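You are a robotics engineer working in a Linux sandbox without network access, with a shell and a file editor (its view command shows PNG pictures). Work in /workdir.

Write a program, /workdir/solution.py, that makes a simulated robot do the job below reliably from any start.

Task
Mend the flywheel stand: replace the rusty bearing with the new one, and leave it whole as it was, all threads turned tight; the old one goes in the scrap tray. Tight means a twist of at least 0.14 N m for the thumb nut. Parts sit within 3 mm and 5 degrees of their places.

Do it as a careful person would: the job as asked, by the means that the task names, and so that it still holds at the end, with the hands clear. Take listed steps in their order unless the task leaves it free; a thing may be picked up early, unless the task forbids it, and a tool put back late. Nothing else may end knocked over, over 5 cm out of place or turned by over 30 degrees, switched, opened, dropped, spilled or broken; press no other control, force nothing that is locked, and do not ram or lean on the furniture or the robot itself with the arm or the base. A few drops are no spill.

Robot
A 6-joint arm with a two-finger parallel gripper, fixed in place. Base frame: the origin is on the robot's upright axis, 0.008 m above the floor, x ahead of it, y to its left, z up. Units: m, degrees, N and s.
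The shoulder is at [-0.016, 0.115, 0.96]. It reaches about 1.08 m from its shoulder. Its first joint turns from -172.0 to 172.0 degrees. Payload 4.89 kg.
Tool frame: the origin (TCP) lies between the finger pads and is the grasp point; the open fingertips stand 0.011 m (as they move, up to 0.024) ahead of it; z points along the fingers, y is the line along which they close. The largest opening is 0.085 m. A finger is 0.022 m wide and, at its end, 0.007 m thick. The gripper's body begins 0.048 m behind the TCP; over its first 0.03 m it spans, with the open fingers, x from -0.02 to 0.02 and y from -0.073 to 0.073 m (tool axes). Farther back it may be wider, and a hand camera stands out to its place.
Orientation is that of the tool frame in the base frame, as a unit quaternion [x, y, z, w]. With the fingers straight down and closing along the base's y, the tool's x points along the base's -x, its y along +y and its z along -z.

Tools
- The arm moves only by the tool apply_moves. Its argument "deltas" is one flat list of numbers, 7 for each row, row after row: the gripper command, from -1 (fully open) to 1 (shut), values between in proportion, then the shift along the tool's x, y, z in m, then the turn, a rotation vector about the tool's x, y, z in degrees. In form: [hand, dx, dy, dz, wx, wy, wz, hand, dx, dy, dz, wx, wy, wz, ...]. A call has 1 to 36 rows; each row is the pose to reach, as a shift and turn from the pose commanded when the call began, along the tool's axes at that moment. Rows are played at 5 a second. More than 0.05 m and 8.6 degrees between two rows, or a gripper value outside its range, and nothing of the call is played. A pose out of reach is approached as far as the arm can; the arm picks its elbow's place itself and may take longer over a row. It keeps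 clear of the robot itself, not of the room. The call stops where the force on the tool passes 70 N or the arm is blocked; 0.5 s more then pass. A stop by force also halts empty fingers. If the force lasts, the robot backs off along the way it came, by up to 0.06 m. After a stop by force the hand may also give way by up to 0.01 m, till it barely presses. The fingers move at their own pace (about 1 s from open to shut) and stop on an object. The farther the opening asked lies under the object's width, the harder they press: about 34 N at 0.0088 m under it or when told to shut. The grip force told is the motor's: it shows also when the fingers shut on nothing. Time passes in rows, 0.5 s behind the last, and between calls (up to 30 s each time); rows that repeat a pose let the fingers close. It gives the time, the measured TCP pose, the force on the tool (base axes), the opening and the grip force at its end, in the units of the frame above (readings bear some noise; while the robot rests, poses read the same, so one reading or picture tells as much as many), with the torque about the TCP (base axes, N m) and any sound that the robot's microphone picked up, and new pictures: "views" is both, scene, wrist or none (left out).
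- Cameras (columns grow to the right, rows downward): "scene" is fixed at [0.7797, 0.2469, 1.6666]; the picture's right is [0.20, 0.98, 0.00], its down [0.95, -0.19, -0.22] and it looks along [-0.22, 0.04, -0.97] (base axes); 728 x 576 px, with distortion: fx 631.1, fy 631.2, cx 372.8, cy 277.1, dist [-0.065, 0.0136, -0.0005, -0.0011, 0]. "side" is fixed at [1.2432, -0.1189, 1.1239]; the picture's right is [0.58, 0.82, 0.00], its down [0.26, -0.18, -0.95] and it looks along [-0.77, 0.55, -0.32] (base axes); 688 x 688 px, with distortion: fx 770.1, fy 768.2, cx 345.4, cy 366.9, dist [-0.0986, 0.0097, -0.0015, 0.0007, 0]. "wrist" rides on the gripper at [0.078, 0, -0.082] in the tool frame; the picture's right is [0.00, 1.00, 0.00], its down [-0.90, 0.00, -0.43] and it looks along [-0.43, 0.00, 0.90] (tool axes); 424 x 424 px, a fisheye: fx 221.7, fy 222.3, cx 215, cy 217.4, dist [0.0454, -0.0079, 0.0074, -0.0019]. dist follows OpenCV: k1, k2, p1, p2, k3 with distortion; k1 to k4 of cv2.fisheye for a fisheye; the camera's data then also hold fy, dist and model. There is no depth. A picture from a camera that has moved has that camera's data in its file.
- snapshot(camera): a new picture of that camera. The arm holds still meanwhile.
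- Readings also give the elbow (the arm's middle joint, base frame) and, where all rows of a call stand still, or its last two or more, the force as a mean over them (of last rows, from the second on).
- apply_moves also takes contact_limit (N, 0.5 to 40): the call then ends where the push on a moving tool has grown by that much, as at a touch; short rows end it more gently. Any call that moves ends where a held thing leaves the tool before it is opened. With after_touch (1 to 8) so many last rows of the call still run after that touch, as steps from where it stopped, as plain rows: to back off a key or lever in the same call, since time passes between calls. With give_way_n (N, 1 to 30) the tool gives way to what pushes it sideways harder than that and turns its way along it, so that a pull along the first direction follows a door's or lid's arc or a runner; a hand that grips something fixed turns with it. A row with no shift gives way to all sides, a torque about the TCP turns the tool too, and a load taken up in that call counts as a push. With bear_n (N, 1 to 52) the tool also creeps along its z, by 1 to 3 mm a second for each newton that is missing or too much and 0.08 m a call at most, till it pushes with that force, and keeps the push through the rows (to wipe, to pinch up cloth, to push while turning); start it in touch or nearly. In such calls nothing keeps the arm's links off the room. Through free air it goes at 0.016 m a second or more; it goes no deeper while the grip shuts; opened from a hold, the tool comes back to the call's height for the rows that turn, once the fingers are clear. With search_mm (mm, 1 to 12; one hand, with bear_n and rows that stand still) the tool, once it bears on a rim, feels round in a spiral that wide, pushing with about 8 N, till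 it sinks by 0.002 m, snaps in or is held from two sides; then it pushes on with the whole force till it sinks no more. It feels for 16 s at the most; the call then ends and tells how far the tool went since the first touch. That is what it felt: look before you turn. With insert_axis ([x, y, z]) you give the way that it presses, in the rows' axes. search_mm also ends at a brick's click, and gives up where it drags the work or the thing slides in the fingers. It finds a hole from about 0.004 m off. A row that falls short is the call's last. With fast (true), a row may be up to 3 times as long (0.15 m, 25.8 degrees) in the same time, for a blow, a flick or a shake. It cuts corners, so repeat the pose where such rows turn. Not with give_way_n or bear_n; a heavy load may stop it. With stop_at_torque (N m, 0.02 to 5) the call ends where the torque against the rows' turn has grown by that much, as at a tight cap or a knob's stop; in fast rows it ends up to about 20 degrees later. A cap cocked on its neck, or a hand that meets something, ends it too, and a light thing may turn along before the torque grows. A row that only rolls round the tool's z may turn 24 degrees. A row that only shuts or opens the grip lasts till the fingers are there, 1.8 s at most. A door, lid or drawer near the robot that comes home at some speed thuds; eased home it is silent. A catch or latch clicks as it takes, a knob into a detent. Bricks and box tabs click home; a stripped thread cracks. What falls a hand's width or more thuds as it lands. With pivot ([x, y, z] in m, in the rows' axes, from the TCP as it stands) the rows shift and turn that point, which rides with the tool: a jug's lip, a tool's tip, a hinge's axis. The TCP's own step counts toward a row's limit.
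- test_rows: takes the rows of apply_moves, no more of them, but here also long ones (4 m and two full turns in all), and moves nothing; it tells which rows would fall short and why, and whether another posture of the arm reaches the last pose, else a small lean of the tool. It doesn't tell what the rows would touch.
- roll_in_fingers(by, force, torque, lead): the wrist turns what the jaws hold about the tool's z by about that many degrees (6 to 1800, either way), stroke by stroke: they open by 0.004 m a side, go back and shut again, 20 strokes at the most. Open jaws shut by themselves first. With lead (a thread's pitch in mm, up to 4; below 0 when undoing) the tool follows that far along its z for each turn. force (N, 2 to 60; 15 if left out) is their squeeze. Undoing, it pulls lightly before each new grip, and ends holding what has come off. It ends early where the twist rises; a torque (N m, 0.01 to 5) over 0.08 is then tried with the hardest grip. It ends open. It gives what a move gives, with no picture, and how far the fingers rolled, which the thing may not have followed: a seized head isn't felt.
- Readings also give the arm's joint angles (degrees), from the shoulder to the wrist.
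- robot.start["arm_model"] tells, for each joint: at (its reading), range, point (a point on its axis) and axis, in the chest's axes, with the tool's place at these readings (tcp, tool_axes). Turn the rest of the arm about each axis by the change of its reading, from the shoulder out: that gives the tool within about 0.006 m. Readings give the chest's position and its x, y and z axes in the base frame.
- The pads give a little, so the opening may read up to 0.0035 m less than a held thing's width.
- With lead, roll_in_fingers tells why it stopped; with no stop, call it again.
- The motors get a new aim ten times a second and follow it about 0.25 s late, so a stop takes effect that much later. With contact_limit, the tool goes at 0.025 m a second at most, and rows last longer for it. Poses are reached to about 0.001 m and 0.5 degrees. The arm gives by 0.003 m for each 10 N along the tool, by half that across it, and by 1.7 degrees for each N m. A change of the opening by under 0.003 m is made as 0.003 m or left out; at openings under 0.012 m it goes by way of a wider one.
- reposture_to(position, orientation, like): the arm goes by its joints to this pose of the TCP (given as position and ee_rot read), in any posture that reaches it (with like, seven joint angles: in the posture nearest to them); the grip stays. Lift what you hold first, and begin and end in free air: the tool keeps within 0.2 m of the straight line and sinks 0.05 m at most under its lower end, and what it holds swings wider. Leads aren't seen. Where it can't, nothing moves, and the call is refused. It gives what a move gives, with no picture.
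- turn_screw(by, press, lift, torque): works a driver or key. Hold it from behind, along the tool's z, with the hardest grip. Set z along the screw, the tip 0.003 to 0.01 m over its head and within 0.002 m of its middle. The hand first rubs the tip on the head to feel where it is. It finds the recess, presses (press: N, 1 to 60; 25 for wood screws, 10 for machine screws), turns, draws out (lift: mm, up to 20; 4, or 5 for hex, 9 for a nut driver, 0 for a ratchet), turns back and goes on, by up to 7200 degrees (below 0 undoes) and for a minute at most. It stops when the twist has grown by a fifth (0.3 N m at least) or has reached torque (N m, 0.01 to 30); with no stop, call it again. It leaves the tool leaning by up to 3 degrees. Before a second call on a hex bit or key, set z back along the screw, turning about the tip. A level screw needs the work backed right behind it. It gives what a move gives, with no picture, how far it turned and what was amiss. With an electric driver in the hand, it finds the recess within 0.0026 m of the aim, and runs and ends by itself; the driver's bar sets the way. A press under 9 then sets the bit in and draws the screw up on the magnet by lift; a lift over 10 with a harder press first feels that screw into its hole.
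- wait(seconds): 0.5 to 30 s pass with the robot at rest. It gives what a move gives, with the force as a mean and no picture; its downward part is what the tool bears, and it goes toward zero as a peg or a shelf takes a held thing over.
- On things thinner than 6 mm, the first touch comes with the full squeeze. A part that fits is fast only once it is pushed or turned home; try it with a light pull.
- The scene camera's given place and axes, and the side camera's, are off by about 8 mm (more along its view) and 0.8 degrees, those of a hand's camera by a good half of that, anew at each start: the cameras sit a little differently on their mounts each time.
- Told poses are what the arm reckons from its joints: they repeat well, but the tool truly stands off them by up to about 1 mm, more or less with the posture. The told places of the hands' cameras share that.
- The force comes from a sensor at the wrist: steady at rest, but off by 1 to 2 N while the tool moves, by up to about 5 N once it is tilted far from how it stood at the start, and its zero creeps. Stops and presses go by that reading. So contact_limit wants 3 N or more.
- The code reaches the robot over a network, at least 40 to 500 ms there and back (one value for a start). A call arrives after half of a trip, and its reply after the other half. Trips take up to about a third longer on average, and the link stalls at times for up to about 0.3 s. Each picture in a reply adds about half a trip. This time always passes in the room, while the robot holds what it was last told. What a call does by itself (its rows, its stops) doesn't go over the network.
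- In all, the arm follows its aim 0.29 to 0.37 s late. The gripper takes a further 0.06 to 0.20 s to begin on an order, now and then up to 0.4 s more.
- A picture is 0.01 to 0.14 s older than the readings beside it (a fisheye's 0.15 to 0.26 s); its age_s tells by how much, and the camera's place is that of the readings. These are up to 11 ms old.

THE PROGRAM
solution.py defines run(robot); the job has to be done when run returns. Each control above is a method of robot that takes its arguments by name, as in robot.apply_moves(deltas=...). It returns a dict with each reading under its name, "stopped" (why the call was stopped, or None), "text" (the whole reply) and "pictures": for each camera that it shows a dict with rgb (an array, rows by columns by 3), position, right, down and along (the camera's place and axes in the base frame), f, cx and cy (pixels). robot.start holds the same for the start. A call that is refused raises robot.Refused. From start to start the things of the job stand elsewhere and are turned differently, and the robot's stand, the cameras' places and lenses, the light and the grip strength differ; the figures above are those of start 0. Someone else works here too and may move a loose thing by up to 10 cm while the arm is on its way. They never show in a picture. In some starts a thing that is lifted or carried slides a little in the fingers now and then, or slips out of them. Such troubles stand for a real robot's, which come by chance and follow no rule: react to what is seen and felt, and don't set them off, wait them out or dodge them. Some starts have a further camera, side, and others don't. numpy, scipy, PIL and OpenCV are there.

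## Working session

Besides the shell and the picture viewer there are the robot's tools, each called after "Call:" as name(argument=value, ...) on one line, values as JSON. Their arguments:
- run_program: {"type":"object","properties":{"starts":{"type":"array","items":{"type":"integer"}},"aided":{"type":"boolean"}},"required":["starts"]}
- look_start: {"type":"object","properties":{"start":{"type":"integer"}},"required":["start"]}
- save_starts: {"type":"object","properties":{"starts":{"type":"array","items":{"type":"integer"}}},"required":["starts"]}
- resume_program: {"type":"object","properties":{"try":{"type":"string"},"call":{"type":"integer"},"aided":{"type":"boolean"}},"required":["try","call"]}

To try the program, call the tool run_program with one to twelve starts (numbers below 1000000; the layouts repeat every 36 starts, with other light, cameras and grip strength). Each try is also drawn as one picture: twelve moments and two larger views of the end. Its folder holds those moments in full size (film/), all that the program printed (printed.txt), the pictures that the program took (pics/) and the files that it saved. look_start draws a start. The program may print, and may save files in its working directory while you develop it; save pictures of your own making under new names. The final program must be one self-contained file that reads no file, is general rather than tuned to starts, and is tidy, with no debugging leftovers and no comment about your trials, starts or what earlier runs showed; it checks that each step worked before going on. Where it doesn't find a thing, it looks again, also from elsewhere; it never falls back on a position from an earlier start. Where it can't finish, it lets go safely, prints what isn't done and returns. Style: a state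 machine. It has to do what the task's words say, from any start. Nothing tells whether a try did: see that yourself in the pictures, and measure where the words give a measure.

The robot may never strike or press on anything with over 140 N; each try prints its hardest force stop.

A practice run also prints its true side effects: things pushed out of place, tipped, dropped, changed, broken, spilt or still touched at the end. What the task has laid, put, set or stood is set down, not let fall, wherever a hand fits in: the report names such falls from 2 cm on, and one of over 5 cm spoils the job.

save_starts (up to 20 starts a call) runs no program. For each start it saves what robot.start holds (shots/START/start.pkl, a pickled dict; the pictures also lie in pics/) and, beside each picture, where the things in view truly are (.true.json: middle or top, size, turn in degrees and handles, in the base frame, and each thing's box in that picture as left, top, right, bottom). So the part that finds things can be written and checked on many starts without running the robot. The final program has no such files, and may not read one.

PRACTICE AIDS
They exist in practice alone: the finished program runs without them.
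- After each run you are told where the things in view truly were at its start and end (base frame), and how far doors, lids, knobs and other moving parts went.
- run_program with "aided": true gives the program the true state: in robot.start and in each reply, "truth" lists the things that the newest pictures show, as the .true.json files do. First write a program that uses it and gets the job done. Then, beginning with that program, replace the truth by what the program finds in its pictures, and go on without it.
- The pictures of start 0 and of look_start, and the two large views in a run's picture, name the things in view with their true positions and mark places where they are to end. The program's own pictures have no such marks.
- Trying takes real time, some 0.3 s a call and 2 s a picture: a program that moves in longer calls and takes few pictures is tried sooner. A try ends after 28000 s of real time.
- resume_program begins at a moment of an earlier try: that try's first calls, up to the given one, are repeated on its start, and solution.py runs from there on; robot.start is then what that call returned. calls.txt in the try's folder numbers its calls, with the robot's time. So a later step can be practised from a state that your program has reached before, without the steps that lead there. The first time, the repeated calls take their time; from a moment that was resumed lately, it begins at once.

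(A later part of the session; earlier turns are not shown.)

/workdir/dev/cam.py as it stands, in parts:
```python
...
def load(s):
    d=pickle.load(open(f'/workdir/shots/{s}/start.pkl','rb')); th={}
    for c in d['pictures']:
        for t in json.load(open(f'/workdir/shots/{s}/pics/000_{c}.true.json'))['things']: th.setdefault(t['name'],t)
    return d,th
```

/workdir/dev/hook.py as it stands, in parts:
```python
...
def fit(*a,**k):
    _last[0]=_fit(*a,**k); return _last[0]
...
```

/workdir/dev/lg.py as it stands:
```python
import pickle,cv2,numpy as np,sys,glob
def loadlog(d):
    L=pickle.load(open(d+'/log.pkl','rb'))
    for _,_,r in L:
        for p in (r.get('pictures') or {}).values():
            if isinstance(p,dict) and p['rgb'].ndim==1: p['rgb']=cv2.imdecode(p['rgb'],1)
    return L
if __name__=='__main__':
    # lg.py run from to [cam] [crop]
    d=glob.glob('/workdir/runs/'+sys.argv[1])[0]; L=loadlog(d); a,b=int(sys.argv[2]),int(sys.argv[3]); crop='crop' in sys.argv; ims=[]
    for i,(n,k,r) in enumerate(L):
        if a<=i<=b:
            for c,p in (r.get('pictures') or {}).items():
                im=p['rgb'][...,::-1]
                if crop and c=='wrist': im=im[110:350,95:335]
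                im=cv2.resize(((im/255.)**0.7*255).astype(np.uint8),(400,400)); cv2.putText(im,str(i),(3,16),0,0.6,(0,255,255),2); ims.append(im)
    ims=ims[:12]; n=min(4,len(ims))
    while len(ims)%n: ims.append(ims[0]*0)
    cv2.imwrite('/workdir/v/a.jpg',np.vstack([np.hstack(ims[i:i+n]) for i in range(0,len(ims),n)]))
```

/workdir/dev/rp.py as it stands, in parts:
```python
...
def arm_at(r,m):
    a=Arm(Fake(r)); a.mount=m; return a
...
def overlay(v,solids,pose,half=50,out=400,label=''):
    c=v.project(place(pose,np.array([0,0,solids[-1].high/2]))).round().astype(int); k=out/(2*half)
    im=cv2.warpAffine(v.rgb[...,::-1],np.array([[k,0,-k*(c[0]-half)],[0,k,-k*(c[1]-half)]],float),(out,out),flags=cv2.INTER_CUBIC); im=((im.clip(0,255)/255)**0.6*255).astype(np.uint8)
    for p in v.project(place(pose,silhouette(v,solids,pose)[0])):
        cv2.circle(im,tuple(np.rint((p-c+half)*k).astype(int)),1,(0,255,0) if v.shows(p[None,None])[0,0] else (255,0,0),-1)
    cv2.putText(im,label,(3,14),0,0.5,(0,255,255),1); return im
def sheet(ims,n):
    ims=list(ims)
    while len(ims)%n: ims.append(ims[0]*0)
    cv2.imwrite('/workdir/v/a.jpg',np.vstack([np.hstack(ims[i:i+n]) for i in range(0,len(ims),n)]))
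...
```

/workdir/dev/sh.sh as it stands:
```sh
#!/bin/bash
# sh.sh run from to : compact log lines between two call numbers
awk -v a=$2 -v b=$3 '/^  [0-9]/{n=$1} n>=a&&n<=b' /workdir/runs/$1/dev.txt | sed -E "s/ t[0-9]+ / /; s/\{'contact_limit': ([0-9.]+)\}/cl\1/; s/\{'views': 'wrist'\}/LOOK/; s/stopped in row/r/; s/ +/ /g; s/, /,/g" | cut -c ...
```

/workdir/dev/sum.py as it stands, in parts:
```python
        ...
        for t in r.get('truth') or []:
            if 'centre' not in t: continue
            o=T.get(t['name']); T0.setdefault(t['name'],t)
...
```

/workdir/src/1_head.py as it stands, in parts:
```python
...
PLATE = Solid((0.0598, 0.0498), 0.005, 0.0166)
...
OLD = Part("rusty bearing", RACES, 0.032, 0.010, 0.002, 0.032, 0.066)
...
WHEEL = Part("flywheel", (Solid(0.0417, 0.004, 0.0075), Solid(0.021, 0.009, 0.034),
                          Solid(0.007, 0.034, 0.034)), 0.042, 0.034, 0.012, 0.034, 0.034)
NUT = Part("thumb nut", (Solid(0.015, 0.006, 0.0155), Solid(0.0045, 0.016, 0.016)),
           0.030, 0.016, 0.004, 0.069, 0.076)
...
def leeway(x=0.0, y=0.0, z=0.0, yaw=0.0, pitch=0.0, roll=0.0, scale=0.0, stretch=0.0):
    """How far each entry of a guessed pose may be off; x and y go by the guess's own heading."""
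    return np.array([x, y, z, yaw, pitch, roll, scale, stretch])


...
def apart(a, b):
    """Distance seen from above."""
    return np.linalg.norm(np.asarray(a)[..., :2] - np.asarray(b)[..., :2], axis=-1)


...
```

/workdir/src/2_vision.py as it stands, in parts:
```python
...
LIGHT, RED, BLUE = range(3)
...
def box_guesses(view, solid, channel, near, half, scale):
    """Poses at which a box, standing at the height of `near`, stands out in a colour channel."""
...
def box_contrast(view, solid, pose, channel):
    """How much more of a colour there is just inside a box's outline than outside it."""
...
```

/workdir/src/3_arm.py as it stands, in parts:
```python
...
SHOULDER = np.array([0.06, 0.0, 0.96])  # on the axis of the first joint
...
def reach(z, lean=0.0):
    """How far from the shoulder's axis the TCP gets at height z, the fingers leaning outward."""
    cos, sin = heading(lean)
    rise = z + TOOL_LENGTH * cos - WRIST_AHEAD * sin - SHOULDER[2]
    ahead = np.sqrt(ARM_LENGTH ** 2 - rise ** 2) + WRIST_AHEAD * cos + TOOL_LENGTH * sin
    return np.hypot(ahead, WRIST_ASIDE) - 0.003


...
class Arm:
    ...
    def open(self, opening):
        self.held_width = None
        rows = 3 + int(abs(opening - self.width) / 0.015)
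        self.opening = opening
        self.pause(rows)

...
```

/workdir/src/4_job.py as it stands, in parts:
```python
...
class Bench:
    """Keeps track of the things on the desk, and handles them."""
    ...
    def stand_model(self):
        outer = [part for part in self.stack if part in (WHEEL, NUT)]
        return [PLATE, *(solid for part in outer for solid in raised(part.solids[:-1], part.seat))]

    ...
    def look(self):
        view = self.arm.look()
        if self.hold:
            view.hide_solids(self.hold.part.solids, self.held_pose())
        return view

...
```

Call:
run_program(starts=[11,12,13,15,17,19,20,22,23,24,25,26], aided=true)

```text
start 11: the program ran to its end; ended at 38 s after 25 calls; force stops 0; side effects: none; picture: runs/017_start11/film.png
truly, at the start (base frame, m): flywheel stand base middle [0.608, 0.592, 0.802], turned -44.0 degrees; new bearing middle [0.772, 0.584, 0.765], turned 153.0 degrees; brass flywheel middle [0.608, 0.592, 0.811], turned -44.0 degrees; thumb nut middle [0.608, 0.592, 0.839], turned -159.0 degrees; scrap top [0.468, 0.691, 0.764], turned -56.0 degrees; scrap tray middle [0.468, 0.691, 0.77], turned -56.0 degrees
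truly, at the end (base frame, m): flywheel stand base middle [0.608, 0.592, 0.802], turned -44.0 degrees; new bearing middle [0.772, 0.584, 0.765], turned 153.0 degrees; brass flywheel middle [0.608, 0.592, 0.811], turned -44.0 degrees; thumb nut middle [0.608, 0.592, 0.839], turned -159.0 degrees; scrap top [0.468, 0.691, 0.764], turned -56.0 degrees; stapler arm middle [0.623, 0.769, 0.8], turned to -0.0 degrees (shut 0.0, open 9.0); scrap tray middle [0.468, 0.691, 0.77], turned -56.0 degrees; stapler middle [0.621, 0.769, 0.776], turned 37.0 degrees; pencil sharpener crank middle [0.784, 0.752, 0.831], turned to 0.0 degrees (shut 0.0, open 360.0); pencil clamp middle [0.821, 0.793, 0.868], slid to 0.02 (shut 0.0, open 0.02); filament spool middle [0.572, 0.849, 0.781], turned 7.0 degrees; expired gym card middle [0.85, 0.702, 0.81], turned 57.0 degrees; plywood offcut middle [0.714, 0.828, 0.763], turned 42.0 degrees; expired bus card middle [0.879, 0.684, 0.81], turned 57.0 degrees; filament printer switch middle [0.692, 0.885, 0.794], turned to -11.0 degrees (shut -11.0, open 11.0); card rack middle [0.877, 0.685, 0.776], turned -33.0 degrees
truly, parts that move: stapler arm turns from 0 (shut) to 9 (open) degrees: -0 at the start, -0 to -0 on the way, -0 at the end; pencil sharpener crank turns from 0 (shut) to 360 (open) degrees: 0 at the start, 0 to 0 on the way, 0 at the end; filament printer start button slides from 0 (shut) to 2 (open) mm: -0 at the start, -0 to -0 on the way, -0 at the end; filament printer switch turns from -11 (shut) to 11 (open) degrees: -11 at the start, -11 to -11 on the way, -11 at the end; pencil clamp slides from 0 (shut) to 20 (open) mm: 20 at the start, 20 to 20 on the way, 20 at the end
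measure the stand: the stand is not where it was seen
measure the stand: the stand is not where it was seen
measure the stand: the stand is not where it was seen
measure the stand: the stand is not where it was seen
measure the stand: the stand is not where it was seen
measure the stand: the stand is not where it was seen
Not done:
- find the stand
- measure the stand
- survey the desk
- take off the nut
- park the nut
- survey again
- take off the flywheel
- park the flywheel
- measure the tray
- pull the old bearing
- scrap the old bearing
- check the scrap
- fetch the new bearing
- put on the bearing
- press the bearing home
- fetch the flywheel
- put on the flywheel
- check the flywheel
- align the flywheel
- fetch the nut
- put on the nut
- tighten the nut
- check the nut
- check the scrap again

start 12: the program ran to its end; ended at 871 s after 265 calls; force stops 0; side effects: none; picture: runs/017_start12/film.png
truly, at the start (base frame, m): flywheel stand base middle [0.478, 0.764, 0.801], turned 3.0 degrees; new bearing middle [0.462, 0.661, 0.765], turned -87.0 degrees; brass flywheel middle [0.478, 0.764, 0.81], turned 3.0 degrees; thumb nut middle [0.478, 0.764, 0.837], turned 117.0 degrees; scrap top [0.254, 0.725, 0.765], turned -21.0 degrees
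truly, at the end (base frame, m): flywheel stand base middle [0.478, 0.764, 0.801], turned 3.0 degrees; new bearing middle [0.478, 0.764, 0.796], turned -103.0 degrees; brass flywheel middle [0.478, 0.764, 0.81], turned 3.0 degrees; thumb nut middle [0.478, 0.764, 0.835], turned -41.0 degrees; rusty bearing middle [0.252, 0.725, 0.77], turned -70.0 degrees; scrap top [0.254, 0.725, 0.765], turned -21.0 degrees; expired gym card middle [0.512, 0.919, 0.812], turned 81.0 degrees; pencil sharpener crank middle [0.436, 0.936, 0.831], turned to 0.0 degrees (shut 0.0, open 360.0); expired bus card middle [0.547, 0.913, 0.812], turned 81.0 degrees; expired library card middle [0.582, 0.908, 0.812], turned 81.0 degrees; pencil clamp middle [0.453, 0.989, 0.868], slid to 0.02 (shut 0.0, open 0.02); card rack middle [0.549, 0.913, 0.777], turned -9.0 degrees; stapler arm middle [0.282, 0.886, 0.802], turned to -0.0 degrees (shut 0.0, open 9.0); scrap tray middle [0.254, 0.725, 0.77], turned -21.0 degrees; pencil middle [0.512, 1.038, 0.845], turned -9.0 degrees; pencil middle [0.544, 1.033, 0.845], turned -9.0 degrees
truly, parts that move: stapler arm turns from 0 (shut) to 9 (open) degrees: -0 at the start, -0 to -0 on the way, -0 at the end; pencil sharpener crank turns from 0 (shut) to 360 (open) degrees: 0 at the start, 0 to 0 on the way, 0 at the end; pencil clamp slides from 0 (shut) to 20 (open) mm: 20 at the start, 20 to 20 on the way, 20 at the end; filament printer switch turns from -11 (shut) to 11 (open) degrees: -11 at the start, -11 to -11 on the way, -11 at the end; battery test button slides from 0 (shut) to 2 (open) mm: -0 at the start, -0 to -0 on the way, -0 at the end; filament printer start button slides from 0 (shut) to 2 (open) mm: -0 at the start, -0 to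 -0 on the way, -0 at the end; calculator zero key slides from 0 (shut) to 2 (open) mm: -0 at the start, -0 to -0 on the way, -0 at the end; calculator one key slides from 0 (shut) to 2 (open) mm: -0 at the start, -0 to -0 on the way, -0 at the end
Done: the new bearing is in, the nut is tight, the old bearing lies in the tray.

start 13: the program ran to its end; ended at 913 s after 295 calls; force stops 0; side effects: none; picture: runs/017_start13/film.png
truly, at the start (base frame, m): flywheel stand base middle [0.35, 0.802, 0.805], turned -16.0 degrees; new bearing middle [0.547, 0.765, 0.769], turned 128.0 degrees; brass flywheel middle [0.35, 0.802, 0.815], turned -16.0 degrees; thumb nut middle [0.35, 0.802, 0.84], turned -16.0 degrees; scrap top [0.174, 0.814, 0.768], turned -9.0 degrees
truly, at the end (base frame, m): 
truly, parts that move: pencil sharpener crank turns from 0 (shut) to 360 (open) degrees: 0 at the start, 0 to 0 on the way, 0 at the end; pencil clamp slides from 0 (shut) to 20 (open) mm: 20 at the start, 20 to 20 on the way, 20 at the end; stapler arm turns from 0 (shut) to 9 (open) degrees: -0 at the start, -0 to -0 on the way, -0 at the end; battery test button slides from 0 (shut) to 2 (open) mm: -0 at the start, -0 to -0 on the way, -0 at the end
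put on the flywheel: the flywheel has slid in the fingers
Done: the new bearing is in, the nut is tight, the old bearing lies in the tray.

start 15: the program ran to its end; ended at 938 s after 291 calls; force stops 0; side effects: none; picture: runs/017_start15/film.png
truly, at the start (base frame, m): flywheel stand base middle [0.672, 0.538, 0.798], turned -47.0 degrees; new bearing middle [0.791, 0.435, 0.764], turned 100.0 degrees; brass flywheel middle [0.672, 0.538, 0.808], turned -47.0 degrees; thumb nut middle [0.672, 0.538, 0.832], turned 76.0 degrees; scrap top [0.525, 0.587, 0.763], turned 114.0 degrees
truly, at the end (base frame, m): flywheel stand base middle [0.672, 0.538, 0.798], turned -47.0 degrees; new bearing middle [0.672, 0.538, 0.794], turned 113.0 degrees; brass flywheel middle [0.672, 0.538, 0.808], turned -46.0 degrees; thumb nut middle [0.672, 0.538, 0.832], turned -130.0 degrees; rusty bearing middle [0.524, 0.588, 0.768], turned -55.0 degrees; scrap top [0.525, 0.587, 0.763], turned 114.0 degrees; pencil sharpener crank middle [0.783, 0.686, 0.83], turned to 0.0 degrees (shut 0.0, open 360.0); stapler arm middle [0.623, 0.707, 0.799], turned to -0.0 degrees (shut 0.0, open 9.0); scrap tray middle [0.525, 0.587, 0.768], turned 114.0 degrees; expired gym card middle [0.848, 0.635, 0.81], turned 55.0 degrees; pencil clamp middle [0.822, 0.726, 0.867], slid to 0.02 (shut 0.0, open 0.02); expired bus card middle [0.874, 0.618, 0.81], turned 55.0 degrees; stapler middle [0.621, 0.706, 0.775], turned 35.0 degrees; expired library card middle [0.902, 0.598, 0.81], turned 55.0 degrees; card rack middle [0.875, 0.617, 0.775], turned -35.0 degrees; plywood offcut middle [0.715, 0.763, 0.762], turned 40.0 degrees
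truly, parts that move: stapler arm turns from 0 (shut) to 9 (open) degrees: -0 at the start, -0 to -0 on the way, -0 at the end; pencil sharpener crank turns from 0 (shut) to 360 (open) degrees: 0 at the start, 0 to 0 on the way, 0 at the end; pencil clamp slides from 0 (shut) to 20 (open) mm: 20 at the start, 20 to 20 on the way, 20 at the end; filament printer switch turns from -11 (shut) to 11 (open) degrees: -11 at the start, -11 to -11 on the way, -11 at the end; filament printer start button slides from 0 (shut) to 2 (open) mm: -0 at the start, -0 to -0 on the way, -0 at the end; battery test button slides from 0 (shut) to 2 (open) mm: -0 at the start, -0 to -0 on the way, -0 at the end; calculator clear key slides from 0 (shut) to 2 (open) mm: -0 at the start, -0 to -0 on the way, -0 at the end; pens drawer slides from 0 (shut) to 404 (open) mm: 38.9 at the start, 38.9 to 38.9 on the way, 38.9 at the end
put on the bearing: a part slipped out of the fingers
fetch the flywheel: the flywheel is no longer where it was
Done: the new bearing is in, the nut is tight, the old bearing lies in the tray.

start 17: the program ran to its end; ended at 843 s after 258 calls; force stops 0; side effects: none; picture: runs/017_start17/film.png
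truly, at the start (base frame, m): flywheel stand base middle [0.317, 0.804, 0.796], turned 10.0 degrees; new bearing middle [0.478, 0.764, 0.761], turned -18.0 degrees; brass flywheel middle [0.317, 0.804, 0.806], turned 10.0 degrees; thumb nut middle [0.317, 0.804, 0.831], turned 10.0 degrees; scrap top [0.177, 0.824, 0.759], turned -15.0 degrees
truly, at the end (base frame, m): flywheel stand base middle [0.317, 0.804, 0.796], turned 10.0 degrees; new bearing middle [0.317, 0.804, 0.792], turned -7.0 degrees; brass flywheel middle [0.317, 0.804, 0.806], turned 10.0 degrees; thumb nut middle [0.317, 0.804, 0.831], turned 36.0 degrees; rusty bearing middle [0.177, 0.826, 0.764], turned -68.0 degrees; scrap top [0.177, 0.824, 0.759], turned -15.0 degrees; scrap tray middle [0.177, 0.824, 0.764], turned -15.0 degrees; stapler arm middle [0.26, 0.99, 0.794], turned to -0.0 degrees (shut 0.0, open 9.0); stapler middle [0.259, 0.989, 0.771], turned 62.0 degrees; pencil sharpener crank middle [0.414, 1.042, 0.826], turned to 0.0 degrees (shut 0.0, open 360.0); expired gym card middle [0.493, 1.025, 0.803], turned 82.0 degrees; filament spool middle [0.181, 1.041, 0.774], turned 32.0 degrees; expired bus card middle [0.529, 1.019, 0.803], turned 82.0 degrees; plywood offcut middle [0.319, 1.081, 0.759], turned 67.0 degrees; card rack middle [0.527, 1.02, 0.77], turned -8.0 degrees; expired library card middle [0.561, 1.015, 0.803], turned 82.0 degrees
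truly, parts that move: stapler arm turns from 0 (shut) to 9 (open) degrees: -0 at the start, -0 to -0 on the way, -0 at the end; pencil sharpener crank turns from 0 (shut) to 360 (open) degrees: 0 at the start, 0 to 0 on the way, 0 at the end; filament printer switch turns from -11 (shut) to 11 (open) degrees: -11 at the start, -11 to -11 on the way, -11 at the end; filament printer start button slides from 0 (shut) to 2 (open) mm: -0 at the start, -0 to -0 on the way, -0 at the end; pencil clamp slides from 0 (shut) to 20 (open) mm: 20 at the start, 20 to 20 on the way, 20 at the end; battery test button slides from 0 (shut) to 2 (open) mm: -0 at the start, -0 to -0 on the way, -0 at the end; calculator zero key slides from 0 (shut) to 2 (open) mm: -0 at the start, -0 to -0 on the way, -0 at the end; calculator one key slides from 0 (shut) to 2 (open) mm: -0 at the start, -0 to -0 on the way, -0 at the end
Done: the new bearing is in, the nut is tight, the old bearing lies in the tray.

start 19: the program ran to its end; ended at 841 s after 274 calls; force stops 0; side effects: none; picture: runs/017_start19/film.png
truly, at the start (base frame, m): flywheel stand base middle [0.171, 0.893, 0.805], turned 11.0 degrees; new bearing middle [0.23, 0.783, 0.77], turned -69.0 degrees; brass flywheel middle [0.171, 0.893, 0.814], turned 11.0 degrees; thumb nut middle [0.171, 0.893, 0.84], turned -104.0 degrees; scrap top [0.059, 0.806, 0.769], turned 22.0 degrees
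truly, at the end (base frame, m): 
truly, parts that move: pencil sharpener crank turns from 0 (shut) to 360 (open) degrees: 0 at the start, 0 to 0 on the way, 0 at the end; pencil clamp slides from 0 (shut) to 20 (open) mm: 20 at the start, 20 to 20 on the way, 20 at the end; stapler arm turns from 0 (shut) to 9 (open) degrees: -0 at the start, -0 to -0 on the way, -0 at the end; battery test button slides from 0 (shut) to 2 (open) mm: -0 at the start, -0 to -0 on the way, -0 at the end
fetch the new bearing: the new bearing is no longer where it was
Done: the new bearing is in, the nut is tight, the old bearing lies in the tray.

start 20: the program ran to its end; ended at 926 s after 261 calls; force stops 0; side effects: none; picture: runs/017_start20/film.png
truly, at the start (base frame, m): flywheel stand base middle [0.112, 0.874, 0.799], turned -3.0 degrees; new bearing middle [0.258, 0.935, 0.765], turned -179.0 degrees; brass flywheel middle [0.112, 0.874, 0.809], turned -3.0 degrees; thumb nut middle [0.112, 0.874, 0.834], turned -3.0 degrees; scrap top [-0.015, 0.829, 0.764], turned -17.0 degrees
truly, at the end (base frame, m): flywheel stand base middle [0.112, 0.874, 0.799], turned -3.0 degrees; new bearing middle [0.112, 0.874, 0.795], turned -171.0 degrees; brass flywheel middle [0.112, 0.874, 0.809], turned -3.0 degrees; thumb nut middle [0.112, 0.874, 0.834], turned 21.0 degrees; rusty bearing middle [-0.016, 0.828, 0.769], turned 82.0 degrees; scrap top [-0.015, 0.83, 0.764], turned -17.0 degrees; stapler arm middle [0.026, 1.02, 0.799], turned to -0.0 degrees (shut 0.0, open 9.0); scrap tray middle [-0.015, 0.83, 0.769], turned -17.0 degrees; stapler middle [0.026, 1.018, 0.775], turned 76.0 degrees; pencil sharpener crank middle [0.163,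 1.107, 0.83], turned to 0.0 degrees (shut 0.0, open 360.0); filament spool middle [-0.062, 1.05, 0.779], turned 46.0 degrees; pencil clamp middle [0.166, 1.163, 0.867], slid to 0.02 (shut 0.0, open 0.02); expired gym card middle [0.246, 1.111, 0.804], turned 96.0 degrees; plywood offcut middle [0.061, 1.122, 0.763], turned 81.0 degrees; expired bus card middle [0.276, 1.114, 0.804], turned 96.0 degrees; filament printer switch middle [0.008, 1.153, 0.794], turned to -11.0 degrees (shut -11.0, open 11.0)
truly, parts that move: stapler arm turns from 0 (shut) to 9 (open) degrees: -0 at the start, -0 to -0 on the way, -0 at the end; pencil sharpener crank turns from 0 (shut) to 360 (open) degrees: 0 at the start, 0 to 0 on the way, 0 at the end; filament printer start button slides from 0 (shut) to 2 (open) mm: -0 at the start, -0 to -0 on the way, -0 at the end; filament printer switch turns from -11 (shut) to 11 (open) degrees: -11 at the start, -11 to -11 on the way, -11 at the end; pencil clamp slides from 0 (shut) to 20 (open) mm: 20 at the start, 20 to 20 on the way, 20 at the end; pens drawer slides from 0 (shut) to 404 (open) mm: 62.4 at the start, 62.4 to 62.4 on the way, 62.4 at the end
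Done: the new bearing is in, the nut is tight, the old bearing lies in the tray.

start 22: the program ran to its end; ended at 866 s after 260 calls; force stops 0; side effects: none; picture: runs/017_start22/film.png
truly, at the start (base frame, m): flywheel stand base middle [0.752, 0.484, 0.803], turned -89.0 degrees; new bearing middle [0.786, 0.271, 0.768], turned 67.0 degrees; brass flywheel middle [0.752, 0.484, 0.813], turned -89.0 degrees; thumb nut middle [0.752, 0.484, 0.839], turned -133.0 degrees; scrap top [0.526, 0.571, 0.767], turned -34.0 degrees
truly, at the end (base frame, m): flywheel stand base middle [0.752, 0.484, 0.803], turned -89.0 degrees; new bearing middle [0.752, 0.484, 0.799], turned 82.0 degrees; brass flywheel middle [0.752, 0.483, 0.813], turned -90.0 degrees; thumb nut middle [0.752, 0.484, 0.838], turned -136.0 degrees; rusty bearing middle [0.527, 0.573, 0.772], turned -150.0 degrees; scrap top [0.526, 0.571, 0.767], turned -34.0 degrees; pencil sharpener crank middle [0.845, 0.584, 0.833], turned to 0.0 degrees (shut 0.0, open 360.0); pencil clamp middle [0.889, 0.618, 0.871], slid to 0.02 (shut 0.0, open 0.02); expired gym card middle [0.902, 0.525, 0.815], turned 48.0 degrees; stapler arm middle [0.689, 0.627, 0.804], turned to -0.0 degrees (shut 0.0, open 9.0); expired bus card middle [0.925, 0.503, 0.815], turned 48.0 degrees; stapler middle [0.688, 0.626, 0.779], turned 28.0 degrees; expired library card middle [0.951, 0.479, 0.815], turned 48.0 degrees; card rack middle [0.927, 0.502, 0.779], turned -42.0 degrees; plywood offcut middle [0.788, 0.669, 0.766], turned 33.0 degrees; pencil middle [0.963, 0.629, 0.853], turned -42.0 degrees
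truly, parts that move: stapler arm turns from 0 (shut) to 9 (open) degrees: -0 at the start, -0 to -0 on the way, -0 at the end; pencil sharpener crank turns from 0 (shut) to 360 (open) degrees: 0 at the start, 0 to 0 on the way, 0 at the end; pencil clamp slides from 0 (shut) to 20 (open) mm: 20 at the start, 20 to 20 on the way, 20 at the end; filament printer switch turns from -11 (shut) to 11 (open) degrees: -11 at the start, -11 to -11 on the way, -11 at the end; filament printer start button slides from 0 (shut) to 2 (open) mm: -0 at the start, -0 to -0 on the way, -0 at the end; battery test button slides from 0 (shut) to 2 (open) mm: -0 at the start, -0 to -0 on the way, -0 at the end; pens drawer slides from 0 (shut) to 404 (open) mm: 0 at the start, 0 to 0 on the way, 0 at the end
Done: the new bearing is in, the nut is tight, the old bearing lies in the tray.

start 23: the program ran to its end; ended at 481 s after 203 calls; force stops 0; side effects: none; picture: runs/017_start23/film.png
truly, at the start (base frame, m): flywheel stand base middle [0.733, 0.568, 0.807], turned -29.0 degrees; new bearing middle [0.896, 0.595, 0.771], turned -100.0 degrees; brass flywheel middle [0.733, 0.568, 0.817], turned -29.0 degrees; thumb nut middle [0.733, 0.568, 0.843], turned 114.0 degrees; scrap top [0.591, 0.66, 0.77], turned -21.0 degrees
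truly, at the end (base frame, m): 
truly, parts that move: pencil sharpener crank turns from 0 (shut) to 360 (open) degrees: 0 at the start, 0 to 0 on the way, 0 at the end; stapler arm turns from 0 (shut) to 9 (open) degrees: -0 at the start, -0 to -0 on the way, -0 at the end; pencil clamp slides from 0 (shut) to 20 (open) mm: 20 at the start, 20 to 20 on the way, 20 at the end; battery test button slides from 0 (shut) to 2 (open) mm: -0 at the start, -0 to -0 on the way, -0 at the end
fetch the new bearing: a move was stopped (the arm does not get there)
fetch the new bearing: a move was stopped (the arm does not get there)
fetch the new bearing: a move was stopped (the arm does not get there)
fetch the new bearing: a move was stopped (the arm does not get there)
fetch the new bearing: a move was stopped (the arm does not get there)
fetch the new bearing: a move was stopped (the arm does not get there)
Not done:
- fetch the new bearing
- put on the bearing
- press the bearing home
- fetch the flywheel
- put on the flywheel
- check the flywheel
- align the flywheel
- fetch the nut
- put on the nut
- tighten the nut
- check the nut
- check the scrap again

start 24: the program ran to its end; ended at 891 s after 312 calls; force stops 0; side effects: none; picture: runs/017_start24/film.png
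truly, at the start (base frame, m): flywheel stand base middle [0.271, 0.835, 0.805], turned 1.0 degrees; new bearing middle [0.37, 0.773, 0.77], turned -92.0 degrees; brass flywheel middle [0.271, 0.835, 0.814], turned 1.0 degrees; thumb nut middle [0.271, 0.835, 0.84], turned 177.0 degrees; scrap top [0.136, 0.785, 0.769], turned 21.0 degrees
truly, at the end (base frame, m): 
truly, parts that move: pencil sharpener crank turns from 0 (shut) to 360 (open) degrees: 0 at the start, 0 to 0 on the way, 0 at the end; pencil clamp slides from 0 (shut) to 20 (open) mm: 20 at the start, 20 to 20 on the way, 20 at the end; stapler arm turns from 0 (shut) to 9 (open) degrees: -0 at the start, -0 to -0 on the way, -0 at the end; battery test button slides from 0 (shut) to 2 (open) mm: -0 at the start, -0 to -0 on the way, -0 at the end; calculator zero key slides from 0 (shut) to 2 (open) mm: -0 at the start, -0 to -0 on the way, -0 at the end; calculator one key slides from 0 (shut) to 2 (open) mm: -0 at the start, -0 to -0 on the way, -0 at the end
pull the old bearing: a part slipped out of the fingers
put on the flywheel: a part slipped out of the fingers
Done: the new bearing is in, the nut is tight, the old bearing lies in the tray.

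start 25: the program ran to its end; ended at 765 s after 256 calls; force stops 0; side effects: none; picture: runs/017_start25/film.png
truly, at the start (base frame, m): flywheel stand base middle [0.298, 0.772, 0.79], turned -9.0 degrees; new bearing middle [0.464, 0.746, 0.755], turned -45.0 degrees; brass flywheel middle [0.298, 0.772, 0.799], turned -9.0 degrees; thumb nut middle [0.298, 0.772, 0.826], turned -88.0 degrees; scrap top [0.158, 0.774, 0.754], turned 6.0 degrees
truly, at the end (base frame, m): flywheel stand base middle [0.297, 0.772, 0.79], turned -9.0 degrees; new bearing middle [0.298, 0.772, 0.786], turned -35.0 degrees; brass flywheel middle [0.297, 0.772, 0.799], turned -9.0 degrees; thumb nut middle [0.297, 0.772, 0.824], turned -81.0 degrees; rusty bearing middle [0.157, 0.77, 0.759], turned -67.0 degrees; scrap top [0.158, 0.774, 0.754], turned 6.0 degrees; scrap tray middle [0.158, 0.774, 0.759], turned 6.0 degrees; stapler arm middle [0.227, 0.935, 0.789], turned to -0.0 degrees (shut 0.0, open 9.0); pencil sharpener crank middle [0.381, 0.985, 0.821], turned to 0.0 degrees (shut 0.0, open 360.0); stapler middle [0.226, 0.934, 0.766], turned 61.0 degrees; pencil clamp middle [0.398, 1.038, 0.858], slid to 0.02 (shut 0.0, open 0.02); expired gym card middle [0.466, 0.966, 0.795], turned 81.0 degrees; expired bus card middle [0.492, 0.962, 0.795], turned 81.0 degrees; filament spool middle [0.149, 0.986, 0.769], turned 31.0 degrees; plywood offcut middle [0.286, 1.025, 0.754], turned 66.0 degrees; card rack middle [0.494, 0.962, 0.765], turned -9.0 degrees
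truly, parts that move: stapler arm turns from 0 (shut) to 9 (open) degrees: -0 at the start, -0 to -0 on the way, -0 at the end; pencil sharpener crank turns from 0 (shut) to 360 (open) degrees: 0 at the start, 0 to 0 on the way, 0 at the end; filament printer switch turns from -11 (shut) to 11 (open) degrees: -11 at the start, -11 to -11 on the way, -11 at the end; pencil clamp slides from 0 (shut) to 20 (open) mm: 20 at the start, 20 to 20 on the way, 20 at the end; filament printer start button slides from 0 (shut) to 2 (open) mm: -0 at the start, -0 to -0 on the way, -0 at the end; pens drawer slides from 0 (shut) to 404 (open) mm: 0 at the start, 0 to 0 on the way, 0 at the end; calculator equals key slides from 0 (shut) to 2 (open) mm: -0 at the start, -0 to -0 on the way, -0 at the end; calculator plus key slides from 0 (shut) to 2 (open) mm: -0 at the start, -0 to -0 on the way, -0 at the end
Done: the new bearing is in, the nut is tight, the old bearing lies in the tray.

start 26: the program ran to its end; ended at 850 s after 278 calls; force stops 0; side effects: none; picture: runs/017_start26/film.png
truly, at the start (base frame, m): flywheel stand base middle [0.163, 0.794, 0.802], turned 10.0 degrees; new bearing middle [0.297, 0.767, 0.767], turned -17.0 degrees; brass flywheel middle [0.163, 0.794, 0.811], turned 10.0 degrees; thumb nut middle [0.163, 0.794, 0.838], turned -177.0 degrees; scrap top [0.027, 0.787, 0.767], turned 24.0 degrees
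truly, at the end (base frame, m): 
truly, parts that move: pencil sharpener crank turns from 0 (shut) to 360 (open) degrees: 0 at the start, 0 to 0 on the way, 0 at the end; pencil clamp slides from 0 (shut) to 20 (open) mm: 20 at the start, 20 to 20 on the way, 20 at the end; stapler arm turns from 0 (shut) to 9 (open) degrees: -0 at the start, -0 to -0 on the way, -0 at the end; battery test button slides from 0 (shut) to 2 (open) mm: -0 at the start, -0 to -0 on the way, -0 at the end
put on the nut: the thumb nut has slid in the fingers
Done: the new bearing is in, the nut is tight, the old bearing lies in the tray.
```

```bash
cd /workdir && sed -i "s/if 'centre' not in t: continue/if t['name'] not in ('flywheel stand base','new bearing','brass flywheel','thumb nut','rusty bearing','scrap tray'): continue/; s/\*ev,/*ev[:3],/" dev/sum.py && python dev/sum.py '017_*' | cut -c1-230; grep -n '== fetch the new' runs/017_start23/dev.txt | head -1;  dev/sh.sh 017_start23 117 126; dev/sh.sh 017_start11 1 5
```

```text
017_start11 FAIL  b[164 -8 -37]/0 f[0 0 9]/0 n[0 0 37]/0 yaw+0 nut-115 search0 minq 
017_start12 DONE  b[0 0 -5]/0 f[0 0 9]/0 n[0 0 34]/0 yaw+0 nut-44 old[-2 0 0] search0 minq 0.77
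017_start13 DONE  b[1 0 -4]/0 f[0 0 10]/0 n[123 -54 -33]/0 yaw-1 nut+169 old[-1 -1 0] search0 minq 0.65
017_start15 DONE  b[0 0 -4]/0 f[0 0 10]/0 n[0 0 34]/0 yaw+1 nut-83 old[-1 1 0] search0 minq 0.13 brass flywheel moved [83. 30.  0.] @186-187
017_start17 DONE  b[0 0 -4]/0 f[0 0 10]/0 n[0 0 35]/0 yaw+0 nut+26 old[0 2 0] search0 minq 0.71
017_start19 DONE  b[0 1 -4]/0 f[170 -41 77]/0 n[-233 -78 -32]/0 yaw-11 nut-100 old[0 0 0] search0 minq 0.47
017_start20 DONE  b[0 0 -4]/0 f[0 0 10]/0 n[0 0 35]/0 yaw+0 nut+24 old[-1 -2 0] search0 minq 0.79
017_start22 DONE  b[0 0 -4]/0 f[0 -1 10]/0 n[0 0 35]/0 yaw-1 nut-47 old[1 2 -1] search1 minq 0.79
017_start23 FAIL  b[163 27 -36]/0 f[-256 167 -24]/0 n[105 -116 -33]/0 yaw+20 nut+130 old[0 1 0] search0 minq 0.91
017_start24 DONE  b[0 1 -4]/0 f[112 -26 77]/0 n[-255 -10 -32]/0 yaw+0 nut+17 old[1 1 0] search0 minq 0.74 thud
017_start25 DONE  b[1 0 -4]/0 f[0 0 9]/0 n[0 0 34]/0 yaw+0 nut-72 old[-1 -4 0] search0 minq 0.74
017_start26 DONE  b[0 0 -4]/0 f[0 0 9]/0 n[138 59 -32]/0 yaw+0 nut+95 old[-2 2 0] search0 minq 0.73
142:== fetch the new bearing call 116 real 354
 117 mv6 [616.9 685.4 901.6] [41.9 0.3 -0. ] j6 0.3 F [0.72,-0.64,-0.34] Tz 0.0 w85.3 0.1 
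 118 mv20 [637.9 680.9 901.6] [26.5 3. 0.1] j6 14.3 F [1.2,-0.6,-0.5] Tz 0.0 w85.3 0.2 
 119 mv20 [640.3 678. 900. ] [23.4 3.4 0.4] j6 17.0 F [1.0,-0.5,-0.8] Tz 0.0 w85.3 0.1 
 120 mv20 [643. 675.5 900. ] [20.3 3.5 0.2] j6 19.9 F [0.5,-0.4,-0.2] Tz -0.01 w85.3 0.1 
 121 mv20 [645.8 673. 899.8] [17.1 3.9 0.8] j6 22.5 F [0.2,-0.1,-0.3] Tz 0.0 w85.3 0.0 
 122 mv20 [648.9 670.4 898.6] [14.4 4.3 0.9] j6 24.9 F [0.5,-0.7,-0.3] Tz 0.0 w85.3 0.1 
 123 mv20 [652.2 668.3 898.7] [11.4 4.3 0.9] j6 27.6 F [-0.1,0.7,-0.7] Tz 0.01 w85.3 0.1 
 124 mv20 [654.8 666. 897.4] [8.4 4.9 1.3] j6 30.2 F [0.9,0.2,-0.4] Tz 0.0 w85.3 0.0 
 125 mv20 [657.2 663.9 897.5] [5.2 5.2 1.4] j6 33.0 F [0.6,-0.1,-0.8] Tz 0.0 w85.3 0.0 
!! fetch the new bearing: a move was stopped (the arm does not get there)
== fetch the new bearing call 125 real 360
 126 mv1 [654.5 660.4 900.1] [5.2 5.3 1.3] j6 32.9 F [1.4,-0.8,-0.2] Tz 0.0 w85.3 0.0 
 1 snapshot {'camera': 'scene'}
== measure the stand call 1 real 1
 2 mv10 [514.5 678.1 961.7] [46.8 0. -0.1] j6 0.0 F [-0.4,-0.5,0.4] Tz 0.02 w85.2 0.1 
 3 mv2 LOOK [514.2 678. 961.8] [46.7 -0.1 -0.2] j6 0.1 F [0.1,-0.57,0.25] Tz 0.02 w85.2 0.0 
!! measure the stand: the stand is not where it was seen
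== find the stand call 3 real 4
 4 mv9 [ 513.8 677.7 1063.9] [46.7 -0.1 -0.2] j6 0.1 F [-0.2,0.4,0.7] Tz 0.01 w85.2 0.0 
 5 snapshot {'camera': 'scene'}
== measure the stand call 5 real 7
```

```bash
cd /workdir/dev && cat > /tmp/a.py <<'E'
import sys; sys.path.insert(0,'/workdir/dev')
from rp import *
import json
L=loadlog('/workdir/runs/017_start23'); print(L[118][2]['text'][:420])
R={}
for s in range(40):
    for f in glob.glob('/workdir/shots/%d/pics/*scene.true.json'%s):
        T=json.load(open(f)); T=T if isinstance(T,list) else T['things']
        for t in T:
            if t['name'] in('flywheel stand base','new bearing','scrap'): R.setdefault(t['name'],[]).append((round(float(apart(t.get('centre') or t['top'],SHOULDER)),3),s))
for k,v in R.items(): print(k,sorted(v)[-6:])
print([ (z,round(reach(z),3)) for z in (0.79,0.82,0.86,0.88,0.9)])
L=loadlog('/workdir/runs/017_start11'); n,j,a=pickle.load(open('/workdir/runs/017_start11/state1.pkl','rb')); j=dec(j); print(j['stand']*1000)
v=arm_at(L[3][2],np.zeros(6)).look(); b=Bench.__new__(Bench); b.stack=[OLD,WHEEL,NUT]; ims=[]
for g in box_guesses(v,PLATE,BLUE,j['stand'][:3],0.18,0.97):
    for spin in (0,90):
        f=fit([v],b.stand_model(),g+leeway(yaw=spin),leeway(0.01, 0.01, 0.015, 10, scale=0.04),(9,5,3,2)); print(g[:4]*1000,f.pose*1000,f.quality,box_contrast(v,PLATE,f.pose,BLUE)); ims.append(overlay(v,b.stand_model(),f.pose,90,380))
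sheet(ims or [v.rgb[...,::-1].astype(np.uint8)],2)
E
python /tmp/a.py
```

```text
clock: 390.7
position: [0.6379, 0.6809, 0.9016]
ee_rot: [-0.229, 0.973, -0.005, -0.026]
force: [1.2, -0.6, -0.5]
torque: [0.1, 0.16, 0.0]
gripper_width: 0.0853
grasp_force: 0.2
joint angles: [40.8, 74.7, 0.0, 4.0, 75.9, 89.2, 14.3]
elbow: [0.3661, 0.2732, 1.072]
out of reach, approached as far as the arm can: row 3 (row 3: joint 3 at its end (1 is at the shoulder); short by 0.005 m and 3.0 degrees)
joints allow a tur
flywheel stand base [(0.88, 8), (0.881, 23), (0.887, 28), (0.9, 1), (0.9, 19), (0.9, 37)]
new bearing [(0.921, 11), (0.948, 34), (0.956, 20), (0.965, 28), (0.967, 8), (1.026, 23)]
scrap [(0.847, 23), (0.85, 32), (0.867, 28), (0.874, 8), (0.89, 1), (0.89, 37)]
[(0.79, np.float64(0.92)), (0.82, np.float64(0.917)), (0.86, np.float64(0.911)), (0.88, np.float64(0.907)), (0.9, np.float64(0.903))]
[   603.5    607.8    762.5 134953.1      0.       0.     990.7      0. ]
[  601.5   597.8   762.5 48000. ] [  607.8   596.    750.5 45893.7     0.      0.    926.      0. ] 0.42664918303489685 0.5745747
[  601.5   597.8   762.5 48000. ] [   601.8    597.8    765.7 142356.2      0.       0.     976.       0. ] 0.25355416536331177 0.08389899
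```

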